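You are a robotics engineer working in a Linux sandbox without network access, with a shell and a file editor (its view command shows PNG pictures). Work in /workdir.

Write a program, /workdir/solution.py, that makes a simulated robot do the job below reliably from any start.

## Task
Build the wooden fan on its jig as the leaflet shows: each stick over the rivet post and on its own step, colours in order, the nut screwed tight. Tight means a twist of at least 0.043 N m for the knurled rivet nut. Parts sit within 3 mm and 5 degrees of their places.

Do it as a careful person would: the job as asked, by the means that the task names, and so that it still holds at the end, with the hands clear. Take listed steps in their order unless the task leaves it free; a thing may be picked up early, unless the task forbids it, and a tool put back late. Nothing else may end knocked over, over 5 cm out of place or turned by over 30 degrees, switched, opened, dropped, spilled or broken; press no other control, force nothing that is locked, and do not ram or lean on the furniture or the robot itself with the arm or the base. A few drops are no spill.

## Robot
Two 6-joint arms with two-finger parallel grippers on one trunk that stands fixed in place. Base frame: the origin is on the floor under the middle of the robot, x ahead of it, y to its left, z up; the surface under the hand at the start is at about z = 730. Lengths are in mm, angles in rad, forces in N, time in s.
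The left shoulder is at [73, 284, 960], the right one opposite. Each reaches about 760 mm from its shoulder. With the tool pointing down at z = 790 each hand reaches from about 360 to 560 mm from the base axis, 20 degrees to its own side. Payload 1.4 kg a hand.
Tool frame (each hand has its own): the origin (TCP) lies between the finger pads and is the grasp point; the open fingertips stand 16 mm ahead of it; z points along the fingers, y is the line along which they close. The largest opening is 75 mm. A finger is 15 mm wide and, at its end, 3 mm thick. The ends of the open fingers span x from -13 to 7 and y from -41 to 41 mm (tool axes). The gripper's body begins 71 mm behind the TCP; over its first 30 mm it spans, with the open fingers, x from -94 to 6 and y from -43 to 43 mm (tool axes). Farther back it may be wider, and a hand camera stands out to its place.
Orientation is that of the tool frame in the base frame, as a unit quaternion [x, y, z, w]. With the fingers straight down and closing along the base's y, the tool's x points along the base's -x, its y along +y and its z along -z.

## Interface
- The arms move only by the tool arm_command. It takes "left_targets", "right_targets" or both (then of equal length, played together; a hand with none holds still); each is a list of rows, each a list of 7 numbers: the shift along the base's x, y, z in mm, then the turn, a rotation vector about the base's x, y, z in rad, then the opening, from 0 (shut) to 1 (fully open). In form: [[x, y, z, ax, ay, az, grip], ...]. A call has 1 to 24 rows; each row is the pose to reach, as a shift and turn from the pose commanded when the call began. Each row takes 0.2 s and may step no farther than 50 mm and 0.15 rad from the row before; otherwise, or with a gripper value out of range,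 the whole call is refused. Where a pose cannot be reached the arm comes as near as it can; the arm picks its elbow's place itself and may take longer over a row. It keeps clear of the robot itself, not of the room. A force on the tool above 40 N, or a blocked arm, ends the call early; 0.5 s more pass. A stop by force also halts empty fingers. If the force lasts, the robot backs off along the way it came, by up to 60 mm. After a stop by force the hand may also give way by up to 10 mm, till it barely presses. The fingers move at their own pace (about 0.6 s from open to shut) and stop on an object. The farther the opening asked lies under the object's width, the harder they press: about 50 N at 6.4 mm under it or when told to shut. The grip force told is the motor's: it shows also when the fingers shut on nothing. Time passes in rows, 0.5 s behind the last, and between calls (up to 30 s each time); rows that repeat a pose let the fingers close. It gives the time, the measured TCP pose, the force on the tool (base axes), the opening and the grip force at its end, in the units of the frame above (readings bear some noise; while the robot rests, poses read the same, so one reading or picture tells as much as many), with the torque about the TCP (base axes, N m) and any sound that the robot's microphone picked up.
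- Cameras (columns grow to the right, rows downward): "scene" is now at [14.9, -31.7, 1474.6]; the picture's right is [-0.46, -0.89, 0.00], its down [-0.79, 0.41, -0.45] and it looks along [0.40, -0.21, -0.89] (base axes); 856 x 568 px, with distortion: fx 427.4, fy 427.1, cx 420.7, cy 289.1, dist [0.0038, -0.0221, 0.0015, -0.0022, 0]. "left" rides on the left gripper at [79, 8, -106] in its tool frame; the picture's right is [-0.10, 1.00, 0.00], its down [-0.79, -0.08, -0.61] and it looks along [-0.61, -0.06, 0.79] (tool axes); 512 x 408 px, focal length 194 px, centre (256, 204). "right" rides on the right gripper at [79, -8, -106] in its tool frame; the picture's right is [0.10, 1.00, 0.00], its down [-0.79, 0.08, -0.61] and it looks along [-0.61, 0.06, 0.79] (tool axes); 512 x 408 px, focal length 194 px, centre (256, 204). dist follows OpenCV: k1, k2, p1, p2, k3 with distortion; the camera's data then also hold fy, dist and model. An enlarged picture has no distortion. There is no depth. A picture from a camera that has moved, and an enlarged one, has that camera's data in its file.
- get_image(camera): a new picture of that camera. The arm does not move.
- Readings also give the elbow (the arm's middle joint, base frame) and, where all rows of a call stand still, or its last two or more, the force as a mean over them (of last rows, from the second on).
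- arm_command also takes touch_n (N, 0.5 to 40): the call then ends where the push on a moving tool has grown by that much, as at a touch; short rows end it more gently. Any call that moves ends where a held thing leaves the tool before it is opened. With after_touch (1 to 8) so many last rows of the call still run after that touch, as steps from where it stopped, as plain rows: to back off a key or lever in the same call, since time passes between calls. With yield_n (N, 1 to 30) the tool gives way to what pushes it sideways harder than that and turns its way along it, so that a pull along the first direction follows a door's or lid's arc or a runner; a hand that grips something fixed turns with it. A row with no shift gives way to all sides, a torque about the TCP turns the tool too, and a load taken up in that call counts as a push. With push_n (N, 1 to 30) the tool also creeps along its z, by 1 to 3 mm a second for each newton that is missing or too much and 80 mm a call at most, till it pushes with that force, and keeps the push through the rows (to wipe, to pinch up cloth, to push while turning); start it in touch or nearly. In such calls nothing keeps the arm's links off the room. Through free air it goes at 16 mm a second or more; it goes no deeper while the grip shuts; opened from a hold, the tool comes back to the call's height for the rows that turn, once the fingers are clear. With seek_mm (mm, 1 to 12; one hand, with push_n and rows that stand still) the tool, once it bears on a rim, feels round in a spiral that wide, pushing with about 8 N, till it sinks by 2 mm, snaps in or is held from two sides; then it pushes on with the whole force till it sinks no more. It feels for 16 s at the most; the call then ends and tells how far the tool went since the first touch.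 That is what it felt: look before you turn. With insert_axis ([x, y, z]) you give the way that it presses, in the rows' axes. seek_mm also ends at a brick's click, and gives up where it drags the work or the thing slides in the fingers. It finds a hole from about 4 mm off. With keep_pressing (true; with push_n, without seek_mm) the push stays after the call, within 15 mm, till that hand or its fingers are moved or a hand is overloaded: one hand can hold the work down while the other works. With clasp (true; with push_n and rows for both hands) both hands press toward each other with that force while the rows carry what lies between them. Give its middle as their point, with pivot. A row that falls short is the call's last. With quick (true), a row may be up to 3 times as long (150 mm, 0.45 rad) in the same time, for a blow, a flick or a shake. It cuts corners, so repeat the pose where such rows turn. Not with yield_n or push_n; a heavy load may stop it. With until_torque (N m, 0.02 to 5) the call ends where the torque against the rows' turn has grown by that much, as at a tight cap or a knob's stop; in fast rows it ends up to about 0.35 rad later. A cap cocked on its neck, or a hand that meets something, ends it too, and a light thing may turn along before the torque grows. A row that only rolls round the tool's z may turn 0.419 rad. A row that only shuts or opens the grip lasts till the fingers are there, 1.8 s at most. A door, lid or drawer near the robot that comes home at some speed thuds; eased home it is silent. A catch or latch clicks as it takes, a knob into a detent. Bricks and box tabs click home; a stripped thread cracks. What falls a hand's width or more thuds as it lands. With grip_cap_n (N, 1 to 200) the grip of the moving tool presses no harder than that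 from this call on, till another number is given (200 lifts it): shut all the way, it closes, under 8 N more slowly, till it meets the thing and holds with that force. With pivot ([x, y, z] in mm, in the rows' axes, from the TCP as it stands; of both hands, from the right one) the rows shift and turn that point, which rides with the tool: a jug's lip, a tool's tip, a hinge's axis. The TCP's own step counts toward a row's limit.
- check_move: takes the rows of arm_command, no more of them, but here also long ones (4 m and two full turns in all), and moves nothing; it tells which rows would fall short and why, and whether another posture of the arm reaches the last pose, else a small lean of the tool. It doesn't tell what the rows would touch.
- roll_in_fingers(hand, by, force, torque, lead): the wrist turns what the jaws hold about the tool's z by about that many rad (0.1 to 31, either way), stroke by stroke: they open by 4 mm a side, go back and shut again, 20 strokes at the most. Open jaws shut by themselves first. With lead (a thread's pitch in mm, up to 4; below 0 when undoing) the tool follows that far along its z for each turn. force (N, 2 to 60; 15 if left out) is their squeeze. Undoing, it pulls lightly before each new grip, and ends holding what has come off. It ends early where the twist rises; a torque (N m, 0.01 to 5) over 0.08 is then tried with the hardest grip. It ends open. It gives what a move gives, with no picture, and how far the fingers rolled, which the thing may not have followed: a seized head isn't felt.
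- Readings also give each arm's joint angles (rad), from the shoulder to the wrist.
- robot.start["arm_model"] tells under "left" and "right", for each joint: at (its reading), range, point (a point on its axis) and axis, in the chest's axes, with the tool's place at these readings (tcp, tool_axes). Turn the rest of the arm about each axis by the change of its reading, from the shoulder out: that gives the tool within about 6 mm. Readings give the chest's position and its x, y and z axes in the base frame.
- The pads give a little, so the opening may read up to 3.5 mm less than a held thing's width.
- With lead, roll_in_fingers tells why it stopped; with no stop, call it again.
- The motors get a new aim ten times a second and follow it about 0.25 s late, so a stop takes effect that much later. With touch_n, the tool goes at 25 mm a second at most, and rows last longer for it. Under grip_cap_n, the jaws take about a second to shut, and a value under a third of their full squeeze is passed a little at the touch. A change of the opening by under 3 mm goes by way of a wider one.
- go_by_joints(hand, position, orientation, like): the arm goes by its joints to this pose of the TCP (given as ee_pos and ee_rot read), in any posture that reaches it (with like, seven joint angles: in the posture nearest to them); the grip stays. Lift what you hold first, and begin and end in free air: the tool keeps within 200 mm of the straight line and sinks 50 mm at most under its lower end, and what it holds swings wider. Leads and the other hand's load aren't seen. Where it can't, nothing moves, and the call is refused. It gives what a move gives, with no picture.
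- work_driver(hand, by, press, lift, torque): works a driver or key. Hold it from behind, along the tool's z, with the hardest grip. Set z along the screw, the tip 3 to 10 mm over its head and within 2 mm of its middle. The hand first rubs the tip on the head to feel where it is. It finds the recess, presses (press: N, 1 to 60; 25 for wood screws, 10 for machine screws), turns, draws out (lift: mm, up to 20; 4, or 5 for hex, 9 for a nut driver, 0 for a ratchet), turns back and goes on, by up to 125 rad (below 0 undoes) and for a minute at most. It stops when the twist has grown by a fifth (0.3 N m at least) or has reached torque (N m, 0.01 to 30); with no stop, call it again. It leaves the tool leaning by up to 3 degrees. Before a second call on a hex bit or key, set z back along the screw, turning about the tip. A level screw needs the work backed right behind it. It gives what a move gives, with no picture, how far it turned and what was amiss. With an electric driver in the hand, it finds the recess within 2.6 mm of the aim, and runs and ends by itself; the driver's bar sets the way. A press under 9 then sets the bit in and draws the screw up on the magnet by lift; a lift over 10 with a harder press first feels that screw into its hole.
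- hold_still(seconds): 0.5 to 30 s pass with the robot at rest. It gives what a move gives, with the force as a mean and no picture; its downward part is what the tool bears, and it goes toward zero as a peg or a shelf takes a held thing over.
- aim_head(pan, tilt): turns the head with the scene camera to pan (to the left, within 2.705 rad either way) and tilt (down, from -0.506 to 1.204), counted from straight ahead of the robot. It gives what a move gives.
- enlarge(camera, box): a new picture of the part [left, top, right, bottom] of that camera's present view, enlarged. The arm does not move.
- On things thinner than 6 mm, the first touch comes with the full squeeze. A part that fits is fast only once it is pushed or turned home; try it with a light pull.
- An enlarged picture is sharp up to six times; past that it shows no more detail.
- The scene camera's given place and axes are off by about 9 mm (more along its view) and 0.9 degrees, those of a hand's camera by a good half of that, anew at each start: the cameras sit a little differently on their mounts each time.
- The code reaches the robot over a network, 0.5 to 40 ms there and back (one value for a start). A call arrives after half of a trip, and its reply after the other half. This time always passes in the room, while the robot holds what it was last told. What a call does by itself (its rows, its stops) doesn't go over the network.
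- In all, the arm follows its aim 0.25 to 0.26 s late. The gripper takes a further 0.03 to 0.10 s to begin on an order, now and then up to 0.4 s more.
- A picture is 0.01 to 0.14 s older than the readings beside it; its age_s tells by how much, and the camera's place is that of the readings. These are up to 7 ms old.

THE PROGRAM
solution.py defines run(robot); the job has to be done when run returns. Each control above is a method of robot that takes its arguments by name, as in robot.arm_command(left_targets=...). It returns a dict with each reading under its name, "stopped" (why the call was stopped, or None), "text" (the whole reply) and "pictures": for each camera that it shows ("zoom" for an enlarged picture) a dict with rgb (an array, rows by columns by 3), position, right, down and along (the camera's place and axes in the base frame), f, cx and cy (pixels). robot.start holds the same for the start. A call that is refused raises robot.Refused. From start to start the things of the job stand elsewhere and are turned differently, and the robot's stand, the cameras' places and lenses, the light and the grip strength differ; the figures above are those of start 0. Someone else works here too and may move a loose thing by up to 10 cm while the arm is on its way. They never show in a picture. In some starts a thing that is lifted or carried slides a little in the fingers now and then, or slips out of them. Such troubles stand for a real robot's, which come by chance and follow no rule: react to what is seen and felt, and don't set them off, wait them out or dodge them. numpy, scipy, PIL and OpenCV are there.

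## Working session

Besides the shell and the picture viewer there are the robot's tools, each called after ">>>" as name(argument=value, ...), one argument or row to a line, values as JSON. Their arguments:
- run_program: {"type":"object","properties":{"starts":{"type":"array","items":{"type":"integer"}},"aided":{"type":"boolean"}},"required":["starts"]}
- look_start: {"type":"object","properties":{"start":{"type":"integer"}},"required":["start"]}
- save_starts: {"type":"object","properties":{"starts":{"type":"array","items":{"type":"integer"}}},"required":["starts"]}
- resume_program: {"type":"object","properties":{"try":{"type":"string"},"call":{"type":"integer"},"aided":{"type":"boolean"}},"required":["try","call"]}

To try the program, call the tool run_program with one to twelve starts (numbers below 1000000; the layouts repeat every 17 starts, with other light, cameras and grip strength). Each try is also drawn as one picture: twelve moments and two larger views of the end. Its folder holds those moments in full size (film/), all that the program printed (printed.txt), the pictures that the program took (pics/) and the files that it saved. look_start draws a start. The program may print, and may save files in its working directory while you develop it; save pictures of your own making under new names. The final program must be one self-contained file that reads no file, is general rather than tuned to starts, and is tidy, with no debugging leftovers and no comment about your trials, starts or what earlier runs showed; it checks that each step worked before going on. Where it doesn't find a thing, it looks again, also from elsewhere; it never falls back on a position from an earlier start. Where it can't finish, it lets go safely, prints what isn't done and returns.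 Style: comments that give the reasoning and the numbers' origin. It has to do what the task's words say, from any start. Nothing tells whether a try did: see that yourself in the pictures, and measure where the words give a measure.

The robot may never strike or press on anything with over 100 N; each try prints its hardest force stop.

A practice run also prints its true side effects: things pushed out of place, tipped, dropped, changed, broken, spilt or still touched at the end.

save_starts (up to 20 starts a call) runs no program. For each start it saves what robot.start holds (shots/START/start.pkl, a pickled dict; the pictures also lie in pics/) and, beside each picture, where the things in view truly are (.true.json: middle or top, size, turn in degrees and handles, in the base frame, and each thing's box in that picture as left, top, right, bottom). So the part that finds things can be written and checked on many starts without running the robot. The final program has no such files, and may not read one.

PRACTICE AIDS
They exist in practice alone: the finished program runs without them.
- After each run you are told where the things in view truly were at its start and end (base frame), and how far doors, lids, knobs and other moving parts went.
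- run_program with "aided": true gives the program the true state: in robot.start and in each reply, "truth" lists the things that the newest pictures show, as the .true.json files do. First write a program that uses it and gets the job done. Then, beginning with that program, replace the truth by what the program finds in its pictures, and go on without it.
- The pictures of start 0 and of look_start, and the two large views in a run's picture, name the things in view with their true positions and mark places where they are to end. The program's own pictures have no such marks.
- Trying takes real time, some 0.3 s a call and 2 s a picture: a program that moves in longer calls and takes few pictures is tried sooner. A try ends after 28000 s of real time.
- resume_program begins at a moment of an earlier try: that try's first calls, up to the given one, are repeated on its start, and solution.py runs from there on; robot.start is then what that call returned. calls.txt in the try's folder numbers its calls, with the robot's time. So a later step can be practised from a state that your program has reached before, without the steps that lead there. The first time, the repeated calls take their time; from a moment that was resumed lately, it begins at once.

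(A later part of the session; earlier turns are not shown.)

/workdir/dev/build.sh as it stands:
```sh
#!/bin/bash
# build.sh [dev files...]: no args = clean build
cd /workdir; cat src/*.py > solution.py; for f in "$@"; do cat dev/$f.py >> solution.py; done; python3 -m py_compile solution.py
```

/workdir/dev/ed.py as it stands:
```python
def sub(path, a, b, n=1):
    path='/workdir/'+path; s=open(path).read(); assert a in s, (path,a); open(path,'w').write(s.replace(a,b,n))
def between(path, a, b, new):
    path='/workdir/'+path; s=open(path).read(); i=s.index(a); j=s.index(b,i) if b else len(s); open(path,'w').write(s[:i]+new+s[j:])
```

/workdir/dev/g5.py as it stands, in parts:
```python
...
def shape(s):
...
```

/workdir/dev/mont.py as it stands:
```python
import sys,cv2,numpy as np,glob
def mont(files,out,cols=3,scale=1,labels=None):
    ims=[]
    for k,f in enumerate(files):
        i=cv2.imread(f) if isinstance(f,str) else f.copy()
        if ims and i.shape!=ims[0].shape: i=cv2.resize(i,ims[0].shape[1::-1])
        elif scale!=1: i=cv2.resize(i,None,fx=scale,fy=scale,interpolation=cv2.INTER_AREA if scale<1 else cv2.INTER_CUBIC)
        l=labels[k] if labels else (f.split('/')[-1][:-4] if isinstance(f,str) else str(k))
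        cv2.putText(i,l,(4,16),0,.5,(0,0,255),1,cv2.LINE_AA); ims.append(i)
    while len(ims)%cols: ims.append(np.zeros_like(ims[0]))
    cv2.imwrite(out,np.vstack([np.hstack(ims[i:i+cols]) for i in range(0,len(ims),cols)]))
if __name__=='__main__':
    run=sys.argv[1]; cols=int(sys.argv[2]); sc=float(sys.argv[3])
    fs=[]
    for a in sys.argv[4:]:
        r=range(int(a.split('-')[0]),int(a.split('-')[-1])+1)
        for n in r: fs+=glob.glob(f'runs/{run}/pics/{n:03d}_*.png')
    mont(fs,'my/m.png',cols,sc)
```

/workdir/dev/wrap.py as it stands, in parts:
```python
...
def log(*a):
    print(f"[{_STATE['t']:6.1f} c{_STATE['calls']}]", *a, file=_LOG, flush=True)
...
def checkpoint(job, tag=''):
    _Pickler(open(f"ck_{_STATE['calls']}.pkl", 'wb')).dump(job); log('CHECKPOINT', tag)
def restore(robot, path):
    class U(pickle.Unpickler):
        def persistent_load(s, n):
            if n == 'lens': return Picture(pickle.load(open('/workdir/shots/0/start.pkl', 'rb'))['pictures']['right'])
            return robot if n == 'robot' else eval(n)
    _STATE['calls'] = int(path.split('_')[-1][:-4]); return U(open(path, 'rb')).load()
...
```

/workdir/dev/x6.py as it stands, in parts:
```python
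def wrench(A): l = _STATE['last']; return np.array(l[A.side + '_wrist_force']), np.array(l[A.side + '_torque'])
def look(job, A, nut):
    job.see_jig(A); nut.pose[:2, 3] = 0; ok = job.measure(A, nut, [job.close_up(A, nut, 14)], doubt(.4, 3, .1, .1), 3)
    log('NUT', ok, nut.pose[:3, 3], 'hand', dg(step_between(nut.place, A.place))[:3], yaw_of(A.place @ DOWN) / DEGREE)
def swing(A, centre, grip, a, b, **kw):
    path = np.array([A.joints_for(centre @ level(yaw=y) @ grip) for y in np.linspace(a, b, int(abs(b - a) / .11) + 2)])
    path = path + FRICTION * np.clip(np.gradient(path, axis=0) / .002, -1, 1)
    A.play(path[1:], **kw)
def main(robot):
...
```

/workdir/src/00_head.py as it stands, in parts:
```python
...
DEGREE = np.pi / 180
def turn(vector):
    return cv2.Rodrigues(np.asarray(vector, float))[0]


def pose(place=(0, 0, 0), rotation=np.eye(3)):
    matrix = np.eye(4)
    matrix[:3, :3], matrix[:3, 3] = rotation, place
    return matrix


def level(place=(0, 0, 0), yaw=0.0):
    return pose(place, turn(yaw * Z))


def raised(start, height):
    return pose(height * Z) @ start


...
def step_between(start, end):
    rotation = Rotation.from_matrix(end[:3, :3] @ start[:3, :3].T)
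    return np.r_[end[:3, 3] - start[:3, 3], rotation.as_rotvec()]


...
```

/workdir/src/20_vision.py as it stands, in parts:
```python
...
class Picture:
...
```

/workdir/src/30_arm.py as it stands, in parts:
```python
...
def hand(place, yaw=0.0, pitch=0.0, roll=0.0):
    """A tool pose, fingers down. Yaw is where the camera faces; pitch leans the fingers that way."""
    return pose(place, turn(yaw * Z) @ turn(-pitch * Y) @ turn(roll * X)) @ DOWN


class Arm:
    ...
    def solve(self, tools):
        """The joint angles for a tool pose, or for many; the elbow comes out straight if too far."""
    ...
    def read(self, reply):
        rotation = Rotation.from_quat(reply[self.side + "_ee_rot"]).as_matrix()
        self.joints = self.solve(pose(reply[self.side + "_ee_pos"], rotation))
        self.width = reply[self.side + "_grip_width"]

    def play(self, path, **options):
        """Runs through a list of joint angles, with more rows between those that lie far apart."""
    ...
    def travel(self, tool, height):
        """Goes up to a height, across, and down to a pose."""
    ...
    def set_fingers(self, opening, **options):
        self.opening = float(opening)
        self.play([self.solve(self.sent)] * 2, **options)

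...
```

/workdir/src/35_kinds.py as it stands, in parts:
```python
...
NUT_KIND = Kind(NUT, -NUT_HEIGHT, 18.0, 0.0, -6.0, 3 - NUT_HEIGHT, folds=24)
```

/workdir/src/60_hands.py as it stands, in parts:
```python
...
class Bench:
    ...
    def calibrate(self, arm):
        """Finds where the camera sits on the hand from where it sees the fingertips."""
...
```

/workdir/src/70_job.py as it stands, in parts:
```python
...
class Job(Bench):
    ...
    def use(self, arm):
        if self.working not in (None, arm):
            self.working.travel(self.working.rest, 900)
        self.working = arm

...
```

View /workdir/my/m.png

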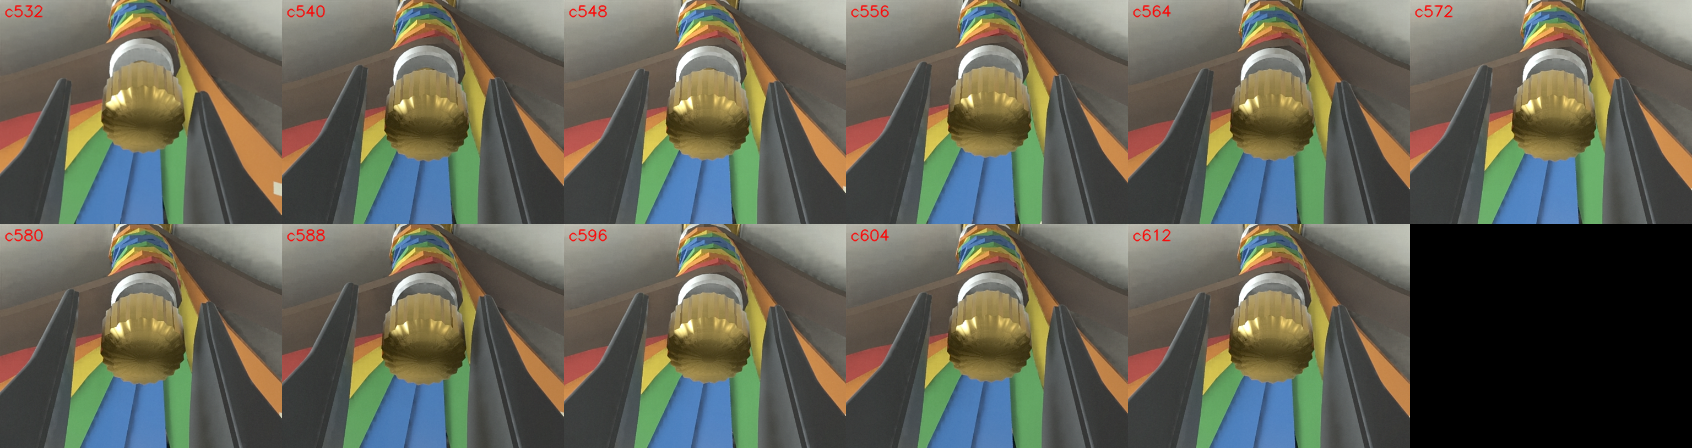

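```bash
cd /workdir && python3 - <<'E'
import sys; sys.path.insert(0,'dev')
from ed import *
between('dev/x6.py','def main',None,'''def main(robot):
    job = restore(robot, '/workdir/runs/022_start0/ck_612.pkl')
    A = job.arms[1]; nut = [t for t in job.world.things if t.name == 'nut'][0]
    grip = NUT_KIND.grip(0, 0, 0); a, b = 90 * DEGREE, -82.5 * DEGREE
    for k in range(9):
        c = job.jig.pose @ level((1 + nut.pose[2, 3]) * Z)
        swing(A, c, grip, 0, a); m = step_between(c, A.place)[:3]
        A.set_fingers(0, grip_cap_n=8); w0 = wrench(A); log('start', m, step_between(c, A.place)[:3], *w0)
        swing(A, raised(c, -1.5), grip, a, b); log('end', step_between(c, A.place)[:3], *wrench(A), A.width)
        A.set_fingers(28, grip_cap_n=200); swing(A, c, grip, b, 0); look(job, A, nut); checkpoint(job)
''')
E
dev/build.sh wrap x6
```

```text
(no output)
```

>>> resume_program(
  try="022_start0",
  call=612,
)

```text
start 0: the program ran to its end; ended at 1235 s after 72 calls; force stops 0; side effects: none; picture: runs/023_start0/film.png
truly, at the start (base frame, mm): fan jig middle [395.0, -225.0, 755.0], turned -90.0 degrees; rivet post middle [223.0, -229.0, 756.0], turned 2.0 degrees; pearl washer middle [255.0, 130.0, 750.0], turned -90.0 degrees; pearl washer middle [272.0, -588.0, 750.0], turned -86.0 degrees; fan guard stick middle [443.0, -520.0, 750.0], turned -86.0 degrees; red fan stick middle [347.0, 74.0, 749.0], turned -90.0 degrees; orange fan stick middle [318.0, -529.0, 749.0], turned -86.0 degrees; yellow fan stick middle [473.0, 74.0, 749.0], turned -90.0 degrees; green fan stick middle [527.0, -513.0, 749.0], turned -86.0 degrees; blue fan stick middle [389.0, 74.0, 749.0], turned -90.0 degrees; blue fan stick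 middle [360.0, -526.0, 749.0], turned -86.0 degrees; green fan stick middle [515.0, 74.0, 749.0], turned -90.0 degrees; yellow fan stick middle [485.0, -517.0, 749.0], turned -86.0 degrees; orange fan stick middle [305.0, 74.0, 749.0], turned -90.0 degrees; red fan stick middle [401.0, -523.0, 749.0], turned -86.0 degrees; fan guard stick middle [431.0, 74.0, 750.0], turned -90.0 degrees
truly, at the end (base frame, mm): fan jig middle [395.0, -225.0, 755.0], turned -90.0 degrees; rivet post middle [317.0, -225.0, 760.0], turned -1.0 degrees; pearl washer middle [317.0, -226.0, 744.0], turned -59.0 degrees; pearl washer middle [317.0, -225.0, 774.0], turned -34.0 degrees; fan guard stick middle [346.0, -149.0, 748.0], turned 69.0 degrees; red fan stick middle [330.0, -122.0, 750.0], turned 37.0 degrees; orange fan stick middle [375.0, -281.0, 767.0], turned -44.0 degrees; yellow fan stick middle [385.0, -267.0, 765.0], turned -31.0 degrees; green fan stick middle [393.0, -251.0, 763.0], turned -19.0 degrees; blue fan stick middle [396.0, -216.0, 758.0], turned 6.0 degrees; blue fan stick middle [396.0, -234.0, 761.0], turned -6.0 degrees; green fan stick middle [393.0, -199.0, 756.0], turned 19.0 degrees; yellow fan stick middle [386.0, -183.0, 754.0], turned 31.0 degrees; orange fan stick middle [375.0, -169.0, 752.0], turned 44.0 degrees; red fan stick middle [362.0, -292.0, 770.0], turned -56.0 degrees; fan guard stick middle [346.0, -300.0, 772.0], turned -69.0 degrees
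```

```bash
cd /workdir; grep -v -e learn -e fit -e CHECK -e "fingers " runs/023_start0/log.txt | cut -c1-200 | tail -52; python3 dev/v.py 023_start0 5 0.65 $(grep "fit.*NUT" runs/023_start0/log.txt | sed 's/.* \(c[0-9]*\)\].*/\1/')
```

```text
[1084.0 c614] start [-0.57 -0.08  3.91] [-0.16 -0.11  3.86] [2.4 0.1 0.4] [0.01 0.02 0.  ]
[1090.8 c616] end [ 1.76 -1.04  3.69] [ 1.9 -0.4 -0.6] [ 0.01 -0.04  0.06] 18.2
[1095.5 c620] NUT True [-0.83 -0.17 51.28] hand [-1.45  1.    4.86] -2.7001210866012055
[1101.4 c622] start [-2.62 -1.27  4.02] [-1.09 -0.29  4.04] [0.5 0.3 0.3] [ 0.06 -0.01 -0.03]
[1108.2 c624] end [ 1.86 -0.81  3.93] [ 1.1  0.  -0.5] [-0.01 -0.03  0.05] 17.2
[1112.9 c628] NUT True [-0.99 -0.1  51.25] hand [-0.65 -0.45  5.88] -2.947951528305451
[1118.8 c630] start [-1.18 -1.18  3.69] [-0.06 -0.5   3.41] [2.1 0.5 0.8] [-0.04  0.   -0.04]
[1125.6 c632] end [ 1.95 -0.11  3.17] [ 1.7 -0.3 -0.2] [-0.03 -0.01  0.01] 17.2
[1130.3 c636] NUT True [-0.8   0.2  50.49] hand [-0.72 -1.25  6.13] -2.7686534602546207
[1136.1 c638] start [-1.28 -1.61  4.93] [-0.34 -0.55  4.38] [1.8 0.6 1. ] [ 0.    0.05 -0.03]
[1143.5 c640] end [1.85 0.29 4.28] [1.3 0.  0.3] [ 0.02 -0.04  0.09] 17.7
[1147.9 c644] NUT True [-0.87  0.13 49.98] hand [-1.35 -0.74  5.29] -2.735793263179796
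[1153.8 c646] start [-2.35 -0.18  4.04] [-0.53  0.28  4.05] [ 1.2  0.5 -0.1] [ 0.    0.03 -0.03]
[1160.7 c648] end [1.31 0.72 3.58] [ 2.4 -0.1  0.3] [-0.03 -0.03  0.11] 17.7
[1165.3 c652] NUT True [-0.82 -0.11 50.19] hand [ 0.25 -0.16  4.68] -2.694233715446634
[1171.2 c654] start [-1.57  0.02  3.83] [-0.37  0.02  3.96] [1.5 0.3 0.4] [ 0.01 -0.01  0.  ]
[1178.0 c656] end [0.66 2.91 3.59] [ 1.4  1.2 -0.1] [ 0.03 -0.02  0.1 ] 17.7
[1182.7 c660] NUT True [-0.85  0.19 50.49] hand [-1.65  0.24  5.29] -2.8651636188241323
[1188.7 c662] start [-0.47  0.11  4.71] [-0.45  0.92  4.05] [ 1.2  0.3 -0.6] [0.   0.02 0.01]
[1196.0 c664] end [ 1.09 -0.62  3.88] [ 1.3  0.7 -0.2] [0.02 0.   0.1 ] 17.7
[1200.7 c668] NUT True [-0.81 -0.14 50.4 ] hand [ 0.79 -0.96  5.99] -2.760447361336922
[1206.5 c670] start [-1.17 -0.47  4.17] [ 0.24 -0.07  4.13] [ 2.2 -0.3 -0.2] [ 0.   -0.01 -0.02]
[1213.5 c672] end [1.07 1.61 3.63] [ 1.2  0.7 -0.4] [-0.06 -0.01  0.11] 17.7
[1218.2 c676] NUT True [-0.9   0.01 50.2 ] hand [-1.35  0.22  5.68] -2.8521423294354307
[1224.0 c678] start [-2.2   0.18  4.67] [-0.68  1.23  4.26] [2.4 0.9 0. ] [-0.02 -0.02 -0.04]
[1230.9 c680] end [0.94 0.37 4.01] [ 2.1  0.8 -1.3] [0.02 0.02 0.1 ] 17.7
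[1235.3 c684] NUT True [-0.58 -0.26 50.07] hand [-0.85 -1.65  5.4 ] -2.771669226913688
```

View /workdir/my/m.png

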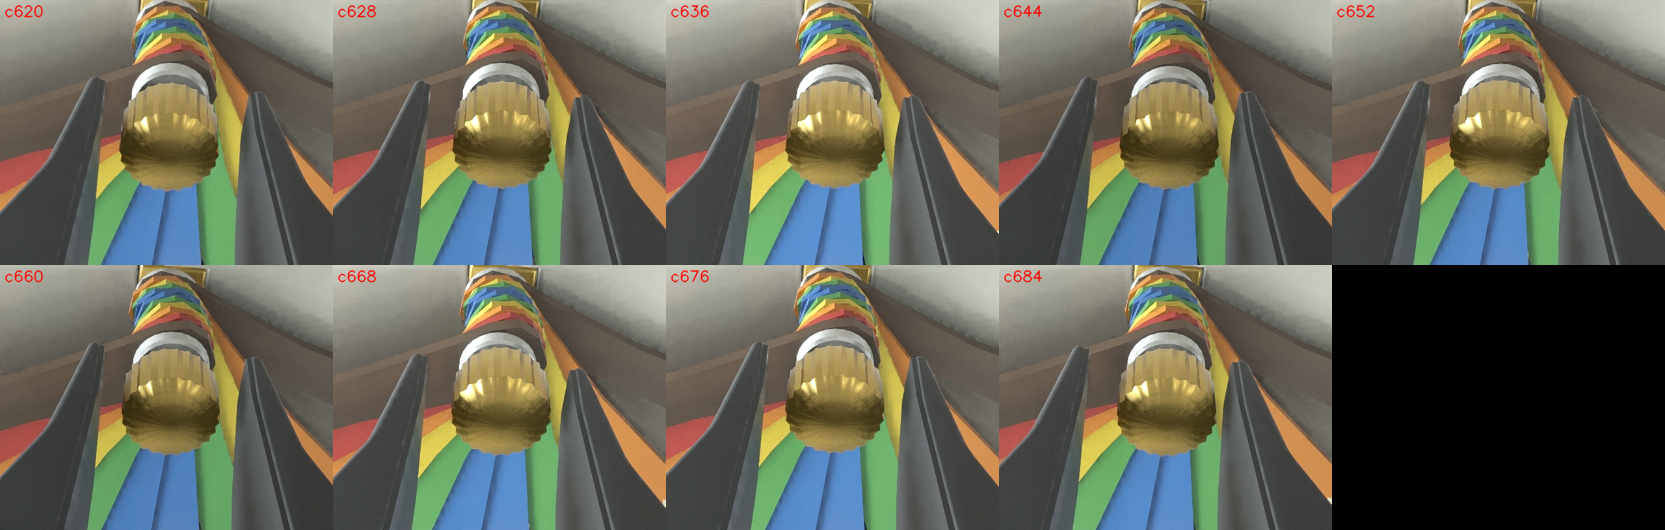

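```bash
cd /workdir
python3 - <<'E'
import sys; sys.path.insert(0,'dev')
from ed import *
sub('dev/x6.py',"    A.play(path[1:], **kw)","    A.play([*path[1:]] + [path[-1]] * kw.pop('hold', 0), **kw)")
between('dev/x6.py','    for k in range(9)',None,'''    for cap in (14, 14, 14, 14, 14, 14, 20, 30):
        c = job.jig.pose @ level((1 + nut.pose[2, 3]) * Z)
        swing(A, c, grip, 0, a); m = step_between(c, A.place)[:3]
        A.set_fingers(0, grip_cap_n=cap)
        for u, v in ((a, 0), (0, b)):
            swing(A, raised(c, -1.5), grip, u, v, hold=4); log('end', cap, step_between(c, A.place)[:3], *wrench(A), A.width, 'lag6', (A.joints - A.solve(A.sent))[5] * 1e3)
        A.set_fingers(28, grip_cap_n=200); log('open', *wrench(A)); swing(A, c, grip, b, 0); look(job, A, nut); checkpoint(job)
''')
E
dev/build.sh wrap x6
```

```text
(no output)
```

>>> resume_program(
  try="022_start0",
  call=612,
)

```text
start 0: the program ran to its end; ended at 1227 s after 64 calls; force stops 0; side effects: none; picture: runs/024_start0/film.png
truly, at the start (base frame, mm): fan jig middle [395.0, -225.0, 755.0], turned -90.0 degrees; rivet post middle [223.0, -229.0, 756.0], turned 2.0 degrees; pearl washer middle [255.0, 130.0, 750.0], turned -90.0 degrees; pearl washer middle [272.0, -588.0, 750.0], turned -86.0 degrees; fan guard stick middle [443.0, -520.0, 750.0], turned -86.0 degrees; red fan stick middle [347.0, 74.0, 749.0], turned -90.0 degrees; orange fan stick middle [318.0, -529.0, 749.0], turned -86.0 degrees; yellow fan stick middle [473.0, 74.0, 749.0], turned -90.0 degrees; green fan stick middle [527.0, -513.0, 749.0], turned -86.0 degrees; blue fan stick middle [389.0, 74.0, 749.0], turned -90.0 degrees; blue fan stick middle [360.0, -526.0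, 749.0], turned -86.0 degrees; green fan stick middle [515.0, 74.0, 749.0], turned -90.0 degrees; yellow fan stick middle [485.0, -517.0, 749.0], turned -86.0 degrees; orange fan stick middle [305.0, 74.0, 749.0], turned -90.0 degrees; red fan stick middle [401.0, -523.0, 749.0], turned -86.0 degrees; fan guard stick middle [431.0, 74.0, 750.0], turned -90.0 degrees
truly, at the end (base frame, mm): fan jig middle [395.0, -225.0, 755.0], turned -90.0 degrees; rivet post middle [317.0, -225.0, 760.0], turned -1.0 degrees; pearl washer middle [317.0, -225.0, 744.0], turned -75.0 degrees; pearl washer middle [317.0, -225.0, 774.0], turned -36.0 degrees; fan guard stick middle [346.0, -149.0, 748.0], turned 69.0 degrees; red fan stick middle [330.0, -122.0, 750.0], turned 37.0 degrees; orange fan stick middle [374.0, -280.0, 767.0], turned -44.0 degrees; yellow fan stick middle [385.0, -266.0, 765.0], turned -31.0 degrees; green fan stick middle [393.0, -251.0, 763.0], turned -19.0 degrees; blue fan stick middle [397.0, -216.0, 758.0], turned 6.0 degrees; blue fan stick middle [397.0, -233.0, 761.0], turned -6.0 degrees; green fan stick middle [392.0, -199.0, 756.0], turned 19.0 degrees; yellow fan stick middle [385.0, -183.0, 754.0], turned 31.0 degrees; orange fan stick middle [374.0, -169.0, 752.0], turned 44.0 degrees; red fan stick middle [362.0, -292.0, 770.0], turned -56.0 degrees; fan guard stick middle [346.0, -300.0, 772.0], turned -69.0 degrees
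```

```bash
cd /workdir; R=$(ls runs | tail -1); echo $R; grep -v -e learn -e fit -e CHECK -e "fingers 28" runs/$R/log.txt | cut -c1-200 | tail -52
```

```text
024_start0
[1083.3 c614]   fingers 0 -> 17.9 14.6
[1087.8 c615] end 14 [ 1.13 -1.03  3.5 ] [ 2.7 -0.5 -0.3] [0.03 0.   0.07] 17.9 lag6 6.421863653380516
[1092.0 c616] end 14 [ 2.57 -1.81  3.78] [1.6 0.1 1. ] [-0.03  0.01  0.  ] 17.9 lag6 13.502072149693012
[1093.1 c617] open [ 2.3  0.5 -0.5] [-0.04 -0.01  0.02]
[1096.6 c620] NUT True [-0.87 -0.14 51.43] hand [-1.37  1.3   4.87] -2.7693970542289645
[1101.8 c622]   fingers 0 -> 17.7 9.3
[1106.3 c623] end 14 [ 1.23 -0.56  3.57] [ 2.   0.3 -1. ] [0.   0.01 0.05] 16.9 lag6 8.730736202611943
[1110.4 c624] end 14 [ 2.05 -2.3   3.62] [ 2.6 -0.9  0.7] [-0.02  0.03  0.02] 16.9 lag6 11.817779957337793
[1111.5 c625] open [ 2.  -0.5 -0.5] [-0.01 -0.01  0.02]
[1115.1 c628] NUT True [-0.98 -0.26 51.25] hand [-0.81 -0.47  5.86] -2.890461426970861
[1120.4 c630]   fingers 0 -> 17.4 13.8
[1125.0 c631] end 14 [ 0.37 -0.57  2.99] [ 1.2 -0.2 -0.2] [-0.01 -0.02  0.03] 17.4 lag6 14.671303959279818
[1129.1 c632] end 14 [ 2.04 -0.81  3.27] [ 2.  -0.9 -0.9] [-0.02 -0.01  0.04] 16.9 lag6 6.893897561551343
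[1130.0 c633] open [ 1.3  0.3 -0.5] [-0.01 -0.01  0.02]
[1133.5 c636] NUT True [-0.75 -0.14 50.3 ] hand [-1.51 -2.2   5.09] -2.7409394904301614
[1139.0 c638]   fingers 0 -> 17.7 8.1
[1143.5 c639] end 14 [ 0.65 -1.01  3.33] [ 0.2 -0.7  0.7] [0.   0.   0.03] 17.4 lag6 11.46450518196232
[1147.7 c640] end 14 [ 1.78 -0.39  4.03] [ 0.7 -1.1 -0.2] [ 0.   -0.02  0.18] 17.4 lag6 21.9116865767639
[1148.8 c641] open [ 1.4  0.8 -0.8] [-0.05  0.04  0.03]
[1152.3 c644] NUT True [-0.89  0.03 50.21] hand [-1.7  -0.57  4.63] -2.720941313832121
[1157.7 c646]   fingers 0 -> 18.2 8.9
[1162.2 c647] end 14 [ 1.76 -0.62  3.23] [ 1.6 -0.2  0.3] [-0.02  0.04  0.2 ] 17.7 lag6 20.435584608796713
[1166.3 c648] end 14 [1.83 0.23 3.8 ] [ 2.7 -0.1  0.1] [0.02 0.04 0.1 ] 17.4 lag6 17.09986433587907
[1167.5 c649] open [ 1.2  0.  -0.1] [-0.01  0.    0.  ]
[1171.0 c652] NUT True [-0.82 -0.08 50.41] hand [0.8  0.94 4.09] -2.746772961621823
[1176.2 c654]   fingers 0 -> 17.9 14.4
[1180.7 c655] end 14 [ 1.41 -0.85  3.32] [1.5 0.  0.6] [-0.02  0.03  0.14] 17.7 lag6 19.366802656306607
[1184.9 c656] end 14 [ 1.99 -0.51  3.85] [ 1.4 -1.2 -0.4] [0.02 0.03 0.16] 17.4 lag6 20.06640405827764
[1186.0 c657] open [ 2.2  0.3 -0.3] [-0.05  0.01  0.03]
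[1189.5 c660] NUT True [-0.82 -0.05 50.26] hand [-0.85 -0.48  4.77] -2.7156295197796787
[1194.7 c662]   fingers 0 -> 17.7 18.3
[1199.2 c663] end 20 [ 1.43 -1.    3.09] [ 2.   0.2 -0.1] [0.   0.04 0.22] 17.4 lag6 33.54227642579494
[1203.3 c664] end 20 [ 2.   -1.39  3.79] [ 2.  -0.4 -1. ] [ 0.   -0.03  0.23] 16.9 lag6 32.7548887607092
[1204.5 c665] open [ 2.1  0.5 -1.5] [0.   0.04 0.05]
[1208.0 c668] NUT True [-0.69  0.12 50.  ] hand [0.21 0.09 5.38] -2.566205250461033
[1213.2 c670]   fingers 0 -> 17.7 28.6
[1217.7 c671] end 30 [ 1.42 -0.92  3.  ] [ 2.8  0.5 -0.5] [-0.01  0.02  0.26] 17.4 lag6 34.29554161148668
[1221.9 c672] end 30 [ 2.05 -1.18  3.65] [ 2.4 -0.5  0.2] [-0.02 -0.01  0.29] 16.9 lag6 37.33429660700893
[1223.0 c673] open [1.5 0.5 0.5] [-0.02  0.01  0.01]
[1226.6 c676] NUT True [-0.87  0.28 50.76] hand [-0.11 -0.54  4.62] -2.4728717934093103
```

```bash
cd /workdir
python3 - <<'E'
import sys; sys.path.insert(0,'dev')
from ed import *
s=open('src/30_arm.py').read().rstrip('\n')+'''

    def panorama(self):
        """The camera's view down to the palm, four times enlarged and pieced together."""
        rows, columns = np.array(self.lens.rgb.shape[:2]) // 4
        tiles = [[self.robot.enlarge(camera=self.side, box=[int(edge) for edge in (
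            j * columns, i * rows, (j + 1) * columns, (i + 1) * rows)])["pictures"]["zoom"]
                  for j in range(4)] for i in range(3)]
        return Picture({**tiles[0][0], "rgb": np.vstack([np.hstack([tile["rgb"] for tile in row])
                                                         for row in tiles])})
'''
open('src/30_arm.py','w').write(s)
E
cat > dev/x7.py <<'E'

def main(robot):
    job = Job(robot); out = []
    for A in job.arms: A.travel(A.rest, 940)
    for A, swings in zip(job.arms[::-1], (((55, 0), (25, 0), (0, 0), (12, -45)), ((-55, 0), (-20, 0), (15, 0), (45, 0)))):
        job.use(A); log('cal', job.calibrate(A)); A.opening = 0
        for s, y in swings:
            A.travel(hand(A.base + turn(s * DEGREE * Z) @ [290, 0, 0], (s + y) * DEGREE), 940)
            p = A.panorama(); cv2.imwrite(f'pano{len(out)}.png', p.rgb[:, :, ::-1].astype(np.uint8))
            out.append(dict(side=A.side, joints=A.joints, mount=A.mount, width=A.width, f=p.focal, c=p.centre + .5))
    pickle.dump((out, robot.start), open('data.pkl', 'wb'))
E
dev/build.sh wrap x7
```

```text
(no output)
```

>>> run_program(
  starts=[0,2,3,6,7,9,10,13],
)

```text
start 0: the program ran to its end; ended at 32 s after 109 calls; force stops 0; side effects: none; picture: runs/025_start0/film.png
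truly, at the start (base frame, mm): fan jig middle [395.0, -225.0, 755.0], turned -90.0 degrees; rivet post middle [223.0, -229.0, 756.0], turned 2.0 degrees; pearl washer middle [255.0, 130.0, 750.0], turned -90.0 degrees; pearl washer middle [272.0, -588.0, 750.0], turned -86.0 degrees; fan guard stick middle [443.0, -520.0, 750.0], turned -86.0 degrees; red fan stick middle [347.0, 74.0, 749.0], turned -90.0 degrees; orange fan stick middle [318.0, -529.0, 749.0], turned -86.0 degrees; yellow fan stick middle [473.0, 74.0, 749.0], turned -90.0 degrees; green fan stick middle [527.0, -513.0, 749.0], turned -86.0 degrees; blue fan stick middle [389.0, 74.0, 749.0], turned -90.0 degrees; blue fan stick middle [360.0, -526.0, 749.0], turned -86.0 degrees; green fan stick middle [515.0, 74.0, 749.0], turned -90.0 degrees; yellow fan stick middle [485.0, -517.0, 749.0], turned -86.0 degrees; orange fan stick middle [305.0, 74.0, 749.0], turned -90.0 degrees; red fan stick middle [401.0, -523.0, 749.0], turned -86.0 degrees; fan guard stick middle [431.0, 74.0, 750.0], turned -90.0 degrees
truly, at the end (base frame, mm): fan jig middle [395.0, -225.0, 755.0], turned -90.0 degrees; rivet post middle [223.0, -229.0, 756.0], turned 2.0 degrees; pearl washer middle [255.0, 130.0, 750.0], turned -90.0 degrees; pearl washer middle [272.0, -588.0, 750.0], turned -86.0 degrees; fan guard stick middle [443.0, -520.0, 750.0], turned -86.0 degrees; red fan stick middle [347.0, 74.0, 749.0], turned -90.0 degrees; orange fan stick middle [318.0, -529.0, 749.0], turned -86.0 degrees; yellow fan stick middle [473.0, 74.0, 749.0], turned -90.0 degrees; green fan stick middle [527.0, -513.0, 749.0], turned -86.0 degrees; blue fan stick middle [389.0, 74.0, 749.0], turned -90.0 degrees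; blue fan stick middle [360.0, -526.0, 749.0], turned -86.0 degrees; green fan stick middle [515.0, 74.0, 749.0], turned -90.0 degrees; yellow fan stick middle [485.0, -517.0, 749.0], turned -86.0 degrees; orange fan stick middle [305.0, 74.0, 749.0], turned -90.0 degrees; red fan stick middle [401.0, -523.0, 749.0], turned -86.0 degrees; fan guard stick middle [431.0, 74.0, 750.0], turned -90.0 degrees

start 2: the program ran to its end; ended at 31 s after 109 calls; force stops 0; side effects: none; picture: runs/025_start2/film.png
truly, at the start (base frame, mm): fan jig middle [495.0, -25.0, 755.0], turned -90.0 degrees; rivet post middle [550.0, 433.0, 756.0], turned 70.0 degrees; pearl washer middle [355.0, 330.0, 750.0], turned -90.0 degrees; pearl washer middle [351.0, -373.0, 750.0], turned -89.0 degrees; fan guard stick middle [526.0, -316.0, 750.0], turned -89.0 degrees; red fan stick middle [447.0, 274.0, 749.0], turned -90.0 degrees; orange fan stick middle [400.0, -318.0, 749.0], turned -89.0 degrees; yellow fan stick middle [573.0, 274.0, 749.0], turned -90.0 degrees; green fan stick middle [610.0, -314.0, 749.0], turned -89.0 degrees; blue fan stick middle [489.0, 274.0, 749.0], turned -90.0 degrees; blue fan stick middle [442.0, -317.0, 749.0], turned -89.0 degrees; green fan stick middle [615.0, 274.0, 749.0], turned -90.0 degrees; yellow fan stick middle [568.0, -315.0, 749.0], turned -89.0 degrees; orange fan stick middle [405.0, 274.0, 749.0], turned -90.0 degrees; red fan stick middle [484.0, -317.0, 749.0], turned -89.0 degrees; fan guard stick middle [531.0, 274.0, 750.0], turned -90.0 degrees
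truly, at the end (base frame, mm): fan jig middle [495.0, -25.0, 755.0], turned -90.0 degrees; rivet post middle [550.0, 433.0, 756.0], turned 70.0 degrees; pearl washer middle [355.0, 330.0, 750.0], turned -90.0 degrees; pearl washer middle [351.0, -373.0, 750.0], turned -89.0 degrees; fan guard stick middle [526.0, -316.0, 750.0], turned -89.0 degrees; red fan stick middle [447.0, 274.0, 749.0], turned -90.0 degrees; orange fan stick middle [400.0, -318.0, 749.0], turned -89.0 degrees; yellow fan stick middle [573.0, 274.0, 749.0], turned -90.0 degrees; green fan stick middle [610.0, -314.0, 749.0], turned -89.0 degrees; blue fan stick middle [489.0, 274.0, 749.0], turned -90.0 degrees; blue fan stick middle [442.0, -317.0, 749.0], turned -89.0 degrees; green fan stick middle [615.0, 274.0, 749.0], turned -90.0 degrees; yellow fan stick middle [568.0, -315.0, 749.0], turned -89.0 degrees; orange fan stick middle [405.0, 274.0, 749.0], turned -90.0 degrees; red fan stick middle [484.0, -317.0, 749.0], turned -89.0 degrees; fan guard stick middle [531.0, 274.0, 750.0], turned -90.0 degrees

start 3: the program ran to its end; ended at 31 s after 109 calls; force stops 0; side effects: none; picture: runs/025_start3/film.png
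truly, at the start (base frame, mm): fan jig middle [335.0, 89.0, 755.0], turned -179.0 degrees; rivet post middle [419.0, 545.0, 756.0], turned 45.0 degrees; pearl washer middle [255.0, 430.0, 750.0], turned -90.0 degrees; pearl washer middle [273.0, -261.0, 750.0], turned -84.0 degrees; fan guard stick middle [442.0, -188.0, 750.0], turned -84.0 degrees; red fan stick middle [347.0, 374.0, 749.0], turned -90.0 degrees; orange fan stick middle [317.0, -201.0, 749.0], turned -84.0 degrees; yellow fan stick middle [473.0, 374.0, 749.0], turned -90.0 degrees; green fan stick middle [526.0, -179.0, 749.0], turned -84.0 degrees; blue fan stick middle [389.0, 374.0, 749.0], turned -90.0 degrees; blue fan stick middle [359.0, -197.0, 749.0], turned -84.0 degrees; green fan stick middle [515.0, 374.0, 749.0], turned -90.0 degrees; yellow fan stick middle [484.0, -183.0, 749.0], turned -84.0 degrees; orange fan stick middle [305.0, 374.0, 749.0], turned -90.0 degrees; red fan stick middle [400.0, -192.0, 749.0], turned -84.0 degrees; fan guard stick middle [431.0, 374.0, 750.0], turned -90.0 degrees
truly, at the end (base frame, mm): fan jig middle [335.0, 89.0, 755.0], turned -179.0 degrees; rivet post middle [419.0, 545.0, 756.0], turned 45.0 degrees; pearl washer middle [255.0, 430.0, 750.0], turned -90.0 degrees; pearl washer middle [273.0, -261.0, 750.0], turned -84.0 degrees; fan guard stick middle [442.0, -188.0, 750.0], turned -84.0 degrees; red fan stick middle [347.0, 374.0, 749.0], turned -90.0 degrees; orange fan stick middle [317.0, -201.0, 749.0], turned -84.0 degrees; yellow fan stick middle [473.0, 374.0, 749.0], turned -90.0 degrees; green fan stick middle [526.0, -179.0, 749.0], turned -84.0 degrees; blue fan stick middle [389.0, 374.0, 749.0], turned -90.0 degrees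; blue fan stick middle [359.0, -197.0, 749.0], turned -84.0 degrees; green fan stick middle [515.0, 374.0, 749.0], turned -90.0 degrees; yellow fan stick middle [484.0, -183.0, 749.0], turned -84.0 degrees; orange fan stick middle [305.0, 374.0, 749.0], turned -90.0 degrees; red fan stick middle [400.0, -192.0, 749.0], turned -84.0 degrees; fan guard stick middle [431.0, 374.0, 750.0], turned -90.0 degrees

start 6: the program ran to its end; ended at 32 s after 109 calls; force stops 0; side effects: none; picture: runs/025_start6/film.png
truly, at the start (base frame, mm): fan jig middle [450.0, 37.0, 755.0], turned -5.0 degrees; rivet post middle [325.0, 468.0, 756.0], turned -91.0 degrees; pearl washer middle [355.0, 380.0, 750.0], turned -90.0 degrees; pearl washer middle [336.0, -348.0, 750.0], turned -93.0 degrees; fan guard stick middle [514.0, -303.0, 750.0], turned -93.0 degrees; red fan stick middle [447.0, 324.0, 749.0], turned -90.0 degrees; orange fan stick middle [388.0, -297.0, 749.0], turned -93.0 degrees; yellow fan stick middle [573.0, 324.0, 749.0], turned -90.0 degrees; green fan stick middle [598.0, -307.0, 749.0], turned -93.0 degrees; blue fan stick middle [489.0, 324.0, 749.0], turned -90.0 degrees; blue fan stick middle [430.0, -299.0, 749.0], turned -93.0 degrees; green fan stick middle [615.0, 324.0, 749.0], turned -90.0 degrees; yellow fan stick middle [556.0, -305.0, 749.0], turned -93.0 degrees; orange fan stick middle [405.0, 324.0, 749.0], turned -90.0 degrees; red fan stick middle [472.0, -301.0, 749.0], turned -93.0 degrees; fan guard stick middle [531.0, 324.0, 750.0], turned -90.0 degrees
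truly, at the end (base frame, mm): fan jig middle [450.0, 37.0, 755.0], turned -5.0 degrees; rivet post middle [325.0, 468.0, 756.0], turned -91.0 degrees; pearl washer middle [355.0, 380.0, 750.0], turned -90.0 degrees; pearl washer middle [336.0, -348.0, 750.0], turned -93.0 degrees; fan guard stick middle [514.0, -303.0, 750.0], turned -93.0 degrees; red fan stick middle [447.0, 324.0, 749.0], turned -90.0 degrees; orange fan stick middle [388.0, -297.0, 749.0], turned -93.0 degrees; yellow fan stick middle [573.0, 324.0, 749.0], turned -90.0 degrees; green fan stick middle [598.0, -307.0, 749.0], turned -93.0 degrees; blue fan stick middle [489.0, 324.0, 749.0], turned -90.0 degrees; blue fan stick middle [430.0, -299.0, 749.0], turned -93.0 degrees; green fan stick middle [615.0, 324.0, 749.0], turned -90.0 degrees; yellow fan stick middle [556.0, -305.0, 749.0], turned -93.0 degrees; orange fan stick middle [405.0, 324.0, 749.0], turned -90.0 degrees; red fan stick middle [472.0, -301.0, 749.0], turned -93.0 degrees; fan guard stick middle [531.0, 324.0, 750.0], turned -90.0 degrees

start 7: the program ran to its end; ended at 30 s after 109 calls; force stops 0; side effects: none; picture: runs/025_start7/film.png
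truly, at the start (base frame, mm): fan jig middle [495.0, -25.0, 755.0], turned -90.0 degrees; rivet post middle [307.0, 129.0, 756.0], turned 171.0 degrees; pearl washer middle [359.0, 338.0, 750.0], turned -92.0 degrees; pearl washer middle [343.0, -406.0, 750.0], turned -95.0 degrees; fan guard stick middle [523.0, -368.0, 750.0], turned -95.0 degrees; red fan stick middle [448.0, 280.0, 749.0], turned -92.0 degrees; orange fan stick middle [397.0, -356.0, 749.0], turned -95.0 degrees; yellow fan stick middle [574.0, 275.0, 749.0], turned -92.0 degrees; green fan stick middle [607.0, -375.0, 749.0], turned -95.0 degrees; blue fan stick middle [490.0, 278.0, 749.0], turned -92.0 degrees; blue fan stick middle [439.0, -360.0, 749.0], turned -95.0 degrees; green fan stick middle [616.0, 273.0, 749.0], turned -92.0 degrees; yellow fan stick middle [565.0, -371.0, 749.0], turned -95.0 degrees; orange fan stick middle [407.0, 281.0, 749.0], turned -92.0 degrees; red fan stick middle [481.0, -364.0, 749.0], turned -95.0 degrees; fan guard stick middle [532.0, 276.0, 750.0], turned -92.0 degrees
truly, at the end (base frame, mm): fan jig middle [495.0, -25.0, 755.0], turned -90.0 degrees; rivet post middle [307.0, 129.0, 756.0], turned 171.0 degrees; pearl washer middle [359.0, 338.0, 750.0], turned -92.0 degrees; pearl washer middle [343.0, -406.0, 750.0], turned -95.0 degrees; fan guard stick middle [523.0, -368.0, 750.0], turned -95.0 degrees; red fan stick middle [448.0, 280.0, 749.0], turned -92.0 degrees; orange fan stick middle [397.0, -356.0, 749.0], turned -95.0 degrees; yellow fan stick middle [574.0, 275.0, 749.0], turned -92.0 degrees; green fan stick middle [607.0, -375.0, 749.0], turned -95.0 degrees; blue fan stick middle [490.0, 278.0, 749.0], turned -92.0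 degrees; blue fan stick middle [439.0, -360.0, 749.0], turned -95.0 degrees; green fan stick middle [616.0, 273.0, 749.0], turned -92.0 degrees; yellow fan stick middle [565.0, -371.0, 749.0], turned -95.0 degrees; orange fan stick middle [407.0, 281.0, 749.0], turned -92.0 degrees; red fan stick middle [481.0, -364.0, 749.0], turned -95.0 degrees; fan guard stick middle [532.0, 276.0, 750.0], turned -92.0 degrees

start 9: the program ran to its end; ended at 29 s after 109 calls; force stops 0; side effects: none; picture: runs/025_start9/film.png
truly, at the start (base frame, mm): fan jig middle [495.0, -25.0, 755.0], turned -90.0 degrees; rivet post middle [487.0, 392.0, 756.0], turned 155.0 degrees; pearl washer middle [355.0, 330.0, 750.0], turned -90.0 degrees; pearl washer middle [339.0, -396.0, 750.0], turned -89.0 degrees; fan guard stick middle [514.0, -339.0, 750.0], turned -89.0 degrees; red fan stick middle [447.0, 274.0, 749.0], turned -90.0 degrees; orange fan stick middle [388.0, -341.0, 749.0], turned -89.0 degrees; yellow fan stick middle [573.0, 274.0, 749.0], turned -90.0 degrees; green fan stick middle [598.0, -338.0, 749.0], turned -89.0 degrees; blue fan stick middle [489.0, 274.0, 749.0], turned -90.0 degrees; blue fan stick middle [430.0, -340.0, 749.0], turned -89.0 degrees; green fan stick middle [615.0, 274.0, 749.0], turned -90.0 degrees; yellow fan stick middle [556.0, -339.0, 749.0], turned -89.0 degrees; orange fan stick middle [405.0, 274.0, 749.0], turned -90.0 degrees; red fan stick middle [472.0, -340.0, 749.0], turned -89.0 degrees; fan guard stick middle [531.0, 274.0, 750.0], turned -90.0 degrees
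truly, at the end (base frame, mm): fan jig middle [495.0, -25.0, 755.0], turned -90.0 degrees; rivet post middle [487.0, 392.0, 756.0], turned 155.0 degrees; pearl washer middle [355.0, 330.0, 750.0], turned -90.0 degrees; pearl washer middle [339.0, -396.0, 750.0], turned -89.0 degrees; fan guard stick middle [514.0, -339.0, 750.0], turned -89.0 degrees; red fan stick middle [447.0, 274.0, 749.0], turned -90.0 degrees; orange fan stick middle [388.0, -341.0, 749.0], turned -89.0 degrees; yellow fan stick middle [573.0, 274.0, 749.0], turned -90.0 degrees; green fan stick middle [598.0, -338.0, 749.0], turned -89.0 degrees; blue fan stick middle [489.0, 274.0, 749.0], turned -90.0 degrees; blue fan stick middle [430.0, -340.0, 749.0], turned -89.0 degrees; green fan stick middle [615.0, 274.0, 749.0], turned -90.0 degrees; yellow fan stick middle [556.0, -339.0, 749.0], turned -89.0 degrees; orange fan stick middle [405.0, 274.0, 749.0], turned -90.0 degrees; red fan stick middle [472.0, -340.0, 749.0], turned -89.0 degrees; fan guard stick middle [531.0, 274.0, 750.0], turned -90.0 degrees

start 10: the program ran to its end; ended at 30 s after 109 calls; force stops 0; side effects: none; picture: runs/025_start10/film.png
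truly, at the start (base frame, mm): fan jig middle [495.0, -125.0, 755.0], turned -90.0 degrees; rivet post middle [484.0, 293.0, 756.0], turned 81.0 degrees; pearl washer middle [355.0, 230.0, 750.0], turned -90.0 degrees; pearl washer middle [338.0, -490.0, 750.0], turned -95.0 degrees; fan guard stick middle [518.0, -450.0, 750.0], turned -95.0 degrees; red fan stick middle [447.0, 174.0, 749.0], turned -90.0 degrees; orange fan stick middle [392.0, -440.0, 749.0], turned -95.0 degrees; yellow fan stick middle [573.0, 174.0, 749.0], turned -90.0 degrees; green fan stick middle [602.0, -457.0, 749.0], turned -95.0 degrees; blue fan stick middle [489.0, 174.0, 749.0], turned -90.0 degrees; blue fan stick middle [434.0, -443.0, 749.0], turned -95.0 degrees; green fan stick middle [615.0, 174.0, 749.0], turned -90.0 degrees; yellow fan stick middle [560.0, -453.0, 749.0], turned -95.0 degrees; orange fan stick middle [405.0, 174.0, 749.0], turned -90.0 degrees; red fan stick middle [476.0, -447.0, 749.0], turned -95.0 degrees; fan guard stick middle [531.0, 174.0, 750.0], turned -90.0 degrees
truly, at the end (base frame, mm): fan jig middle [495.0, -125.0, 755.0], turned -90.0 degrees; rivet post middle [484.0, 293.0, 756.0], turned 81.0 degrees; pearl washer middle [355.0, 230.0, 750.0], turned -90.0 degrees; pearl washer middle [338.0, -490.0, 750.0], turned -95.0 degrees; fan guard stick middle [518.0, -450.0, 750.0], turned -95.0 degrees; red fan stick middle [447.0, 174.0, 749.0], turned -90.0 degrees; orange fan stick middle [392.0, -440.0, 749.0], turned -95.0 degrees; yellow fan stick middle [573.0, 174.0, 749.0], turned -90.0 degrees; green fan stick middle [602.0, -457.0, 749.0], turned -95.0 degrees; blue fan stick middle [489.0, 174.0, 749.0], turned -90.0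 degrees; blue fan stick middle [434.0, -443.0, 749.0], turned -95.0 degrees; green fan stick middle [615.0, 174.0, 749.0], turned -90.0 degrees; yellow fan stick middle [560.0, -453.0, 749.0], turned -95.0 degrees; orange fan stick middle [405.0, 174.0, 749.0], turned -90.0 degrees; red fan stick middle [476.0, -447.0, 749.0], turned -95.0 degrees; fan guard stick middle [531.0, 174.0, 750.0], turned -90.0 degrees

start 13: the program ran to its end; ended at 29 s after 109 calls; force stops 0; side effects: none; picture: runs/025_start13/film.png
truly, at the start (base frame, mm): fan jig middle [498.0, -145.0, 755.0], turned -91.0 degrees; rivet post middle [370.0, 308.0, 756.0], turned -106.0 degrees; pearl washer middle [305.0, 230.0, 750.0], turned -90.0 degrees; pearl washer middle [306.0, -497.0, 750.0], turned -94.0 degrees; fan guard stick middle [485.0, -454.0, 750.0], turned -94.0 degrees; red fan stick middle [397.0, 174.0, 749.0], turned -90.0 degrees; orange fan stick middle [359.0, -445.0, 749.0], turned -94.0 degrees; yellow fan stick middle [523.0, 174.0, 749.0], turned -90.0 degrees; green fan stick middle [569.0, -459.0, 749.0], turned -94.0 degrees; blue fan stick middle [439.0, 174.0, 749.0], turned -90.0 degrees; blue fan stick middle [401.0, -448.0, 749.0], turned -94.0 degrees; green fan stick middle [565.0, 174.0, 749.0], turned -90.0 degrees; yellow fan stick middle [527.0, -457.0, 749.0], turned -94.0 degrees; orange fan stick middle [355.0, 174.0, 749.0], turned -90.0 degrees; red fan stick middle [443.0, -451.0, 749.0], turned -94.0 degrees; fan guard stick middle [481.0, 174.0, 750.0], turned -90.0 degrees
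truly, at the end (base frame, mm): fan jig middle [498.0, -145.0, 755.0], turned -91.0 degrees; rivet post middle [370.0, 308.0, 756.0], turned -106.0 degrees; pearl washer middle [305.0, 230.0, 750.0], turned -90.0 degrees; pearl washer middle [306.0, -497.0, 750.0], turned -94.0 degrees; fan guard stick middle [485.0, -454.0, 750.0], turned -94.0 degrees; red fan stick middle [397.0, 174.0, 749.0], turned -90.0 degrees; orange fan stick middle [359.0, -445.0, 749.0], turned -94.0 degrees; yellow fan stick middle [523.0, 174.0, 749.0], turned -90.0 degrees; green fan stick middle [569.0, -459.0, 749.0], turned -94.0 degrees; blue fan stick middle [439.0, 174.0, 749.0], turned -90.0 degrees; blue fan stick middle [401.0, -448.0, 749.0], turned -94.0 degrees; green fan stick middle [565.0, 174.0, 749.0], turned -90.0 degrees; yellow fan stick middle [527.0, -457.0, 749.0], turned -94.0 degrees; orange fan stick middle [355.0, 174.0, 749.0], turned -90.0 degrees; red fan stick middle [443.0, -451.0, 749.0], turned -94.0 degrees; fan guard stick middle [481.0, 174.0, 750.0], turned -90.0 degrees
```

```bash
cd /workdir; grep -h cal runs/025_start*/log.txt | tr '\n' ' '; python3 - <<'E'
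import sys; sys.path.insert(0,'dev')
from mont import mont
fs=[f'runs/025_start{s}/pano{i}.png' for s in (7,13) for i in range(8)]
mont(fs,'my/m.png',4,0.24,[str(i) for i in range(16)])
E
```

```text
[   6.6 c3] cal True [  20.6 c57] cal True [   4.7 c3] cal True [  18.8 c57] cal True [   4.8 c3] cal False [  18.4 c57] cal True [   4.5 c3] cal False [  19.0 c57] cal True [   4.3 c3] cal True [  19.1 c57] cal False [   4.4 c3] cal True [  19.3 c57] cal True [   4.3 c3] cal False [  18.4 c57] cal True [   4.7 c3] cal False [  18.4 c57] cal True 
```

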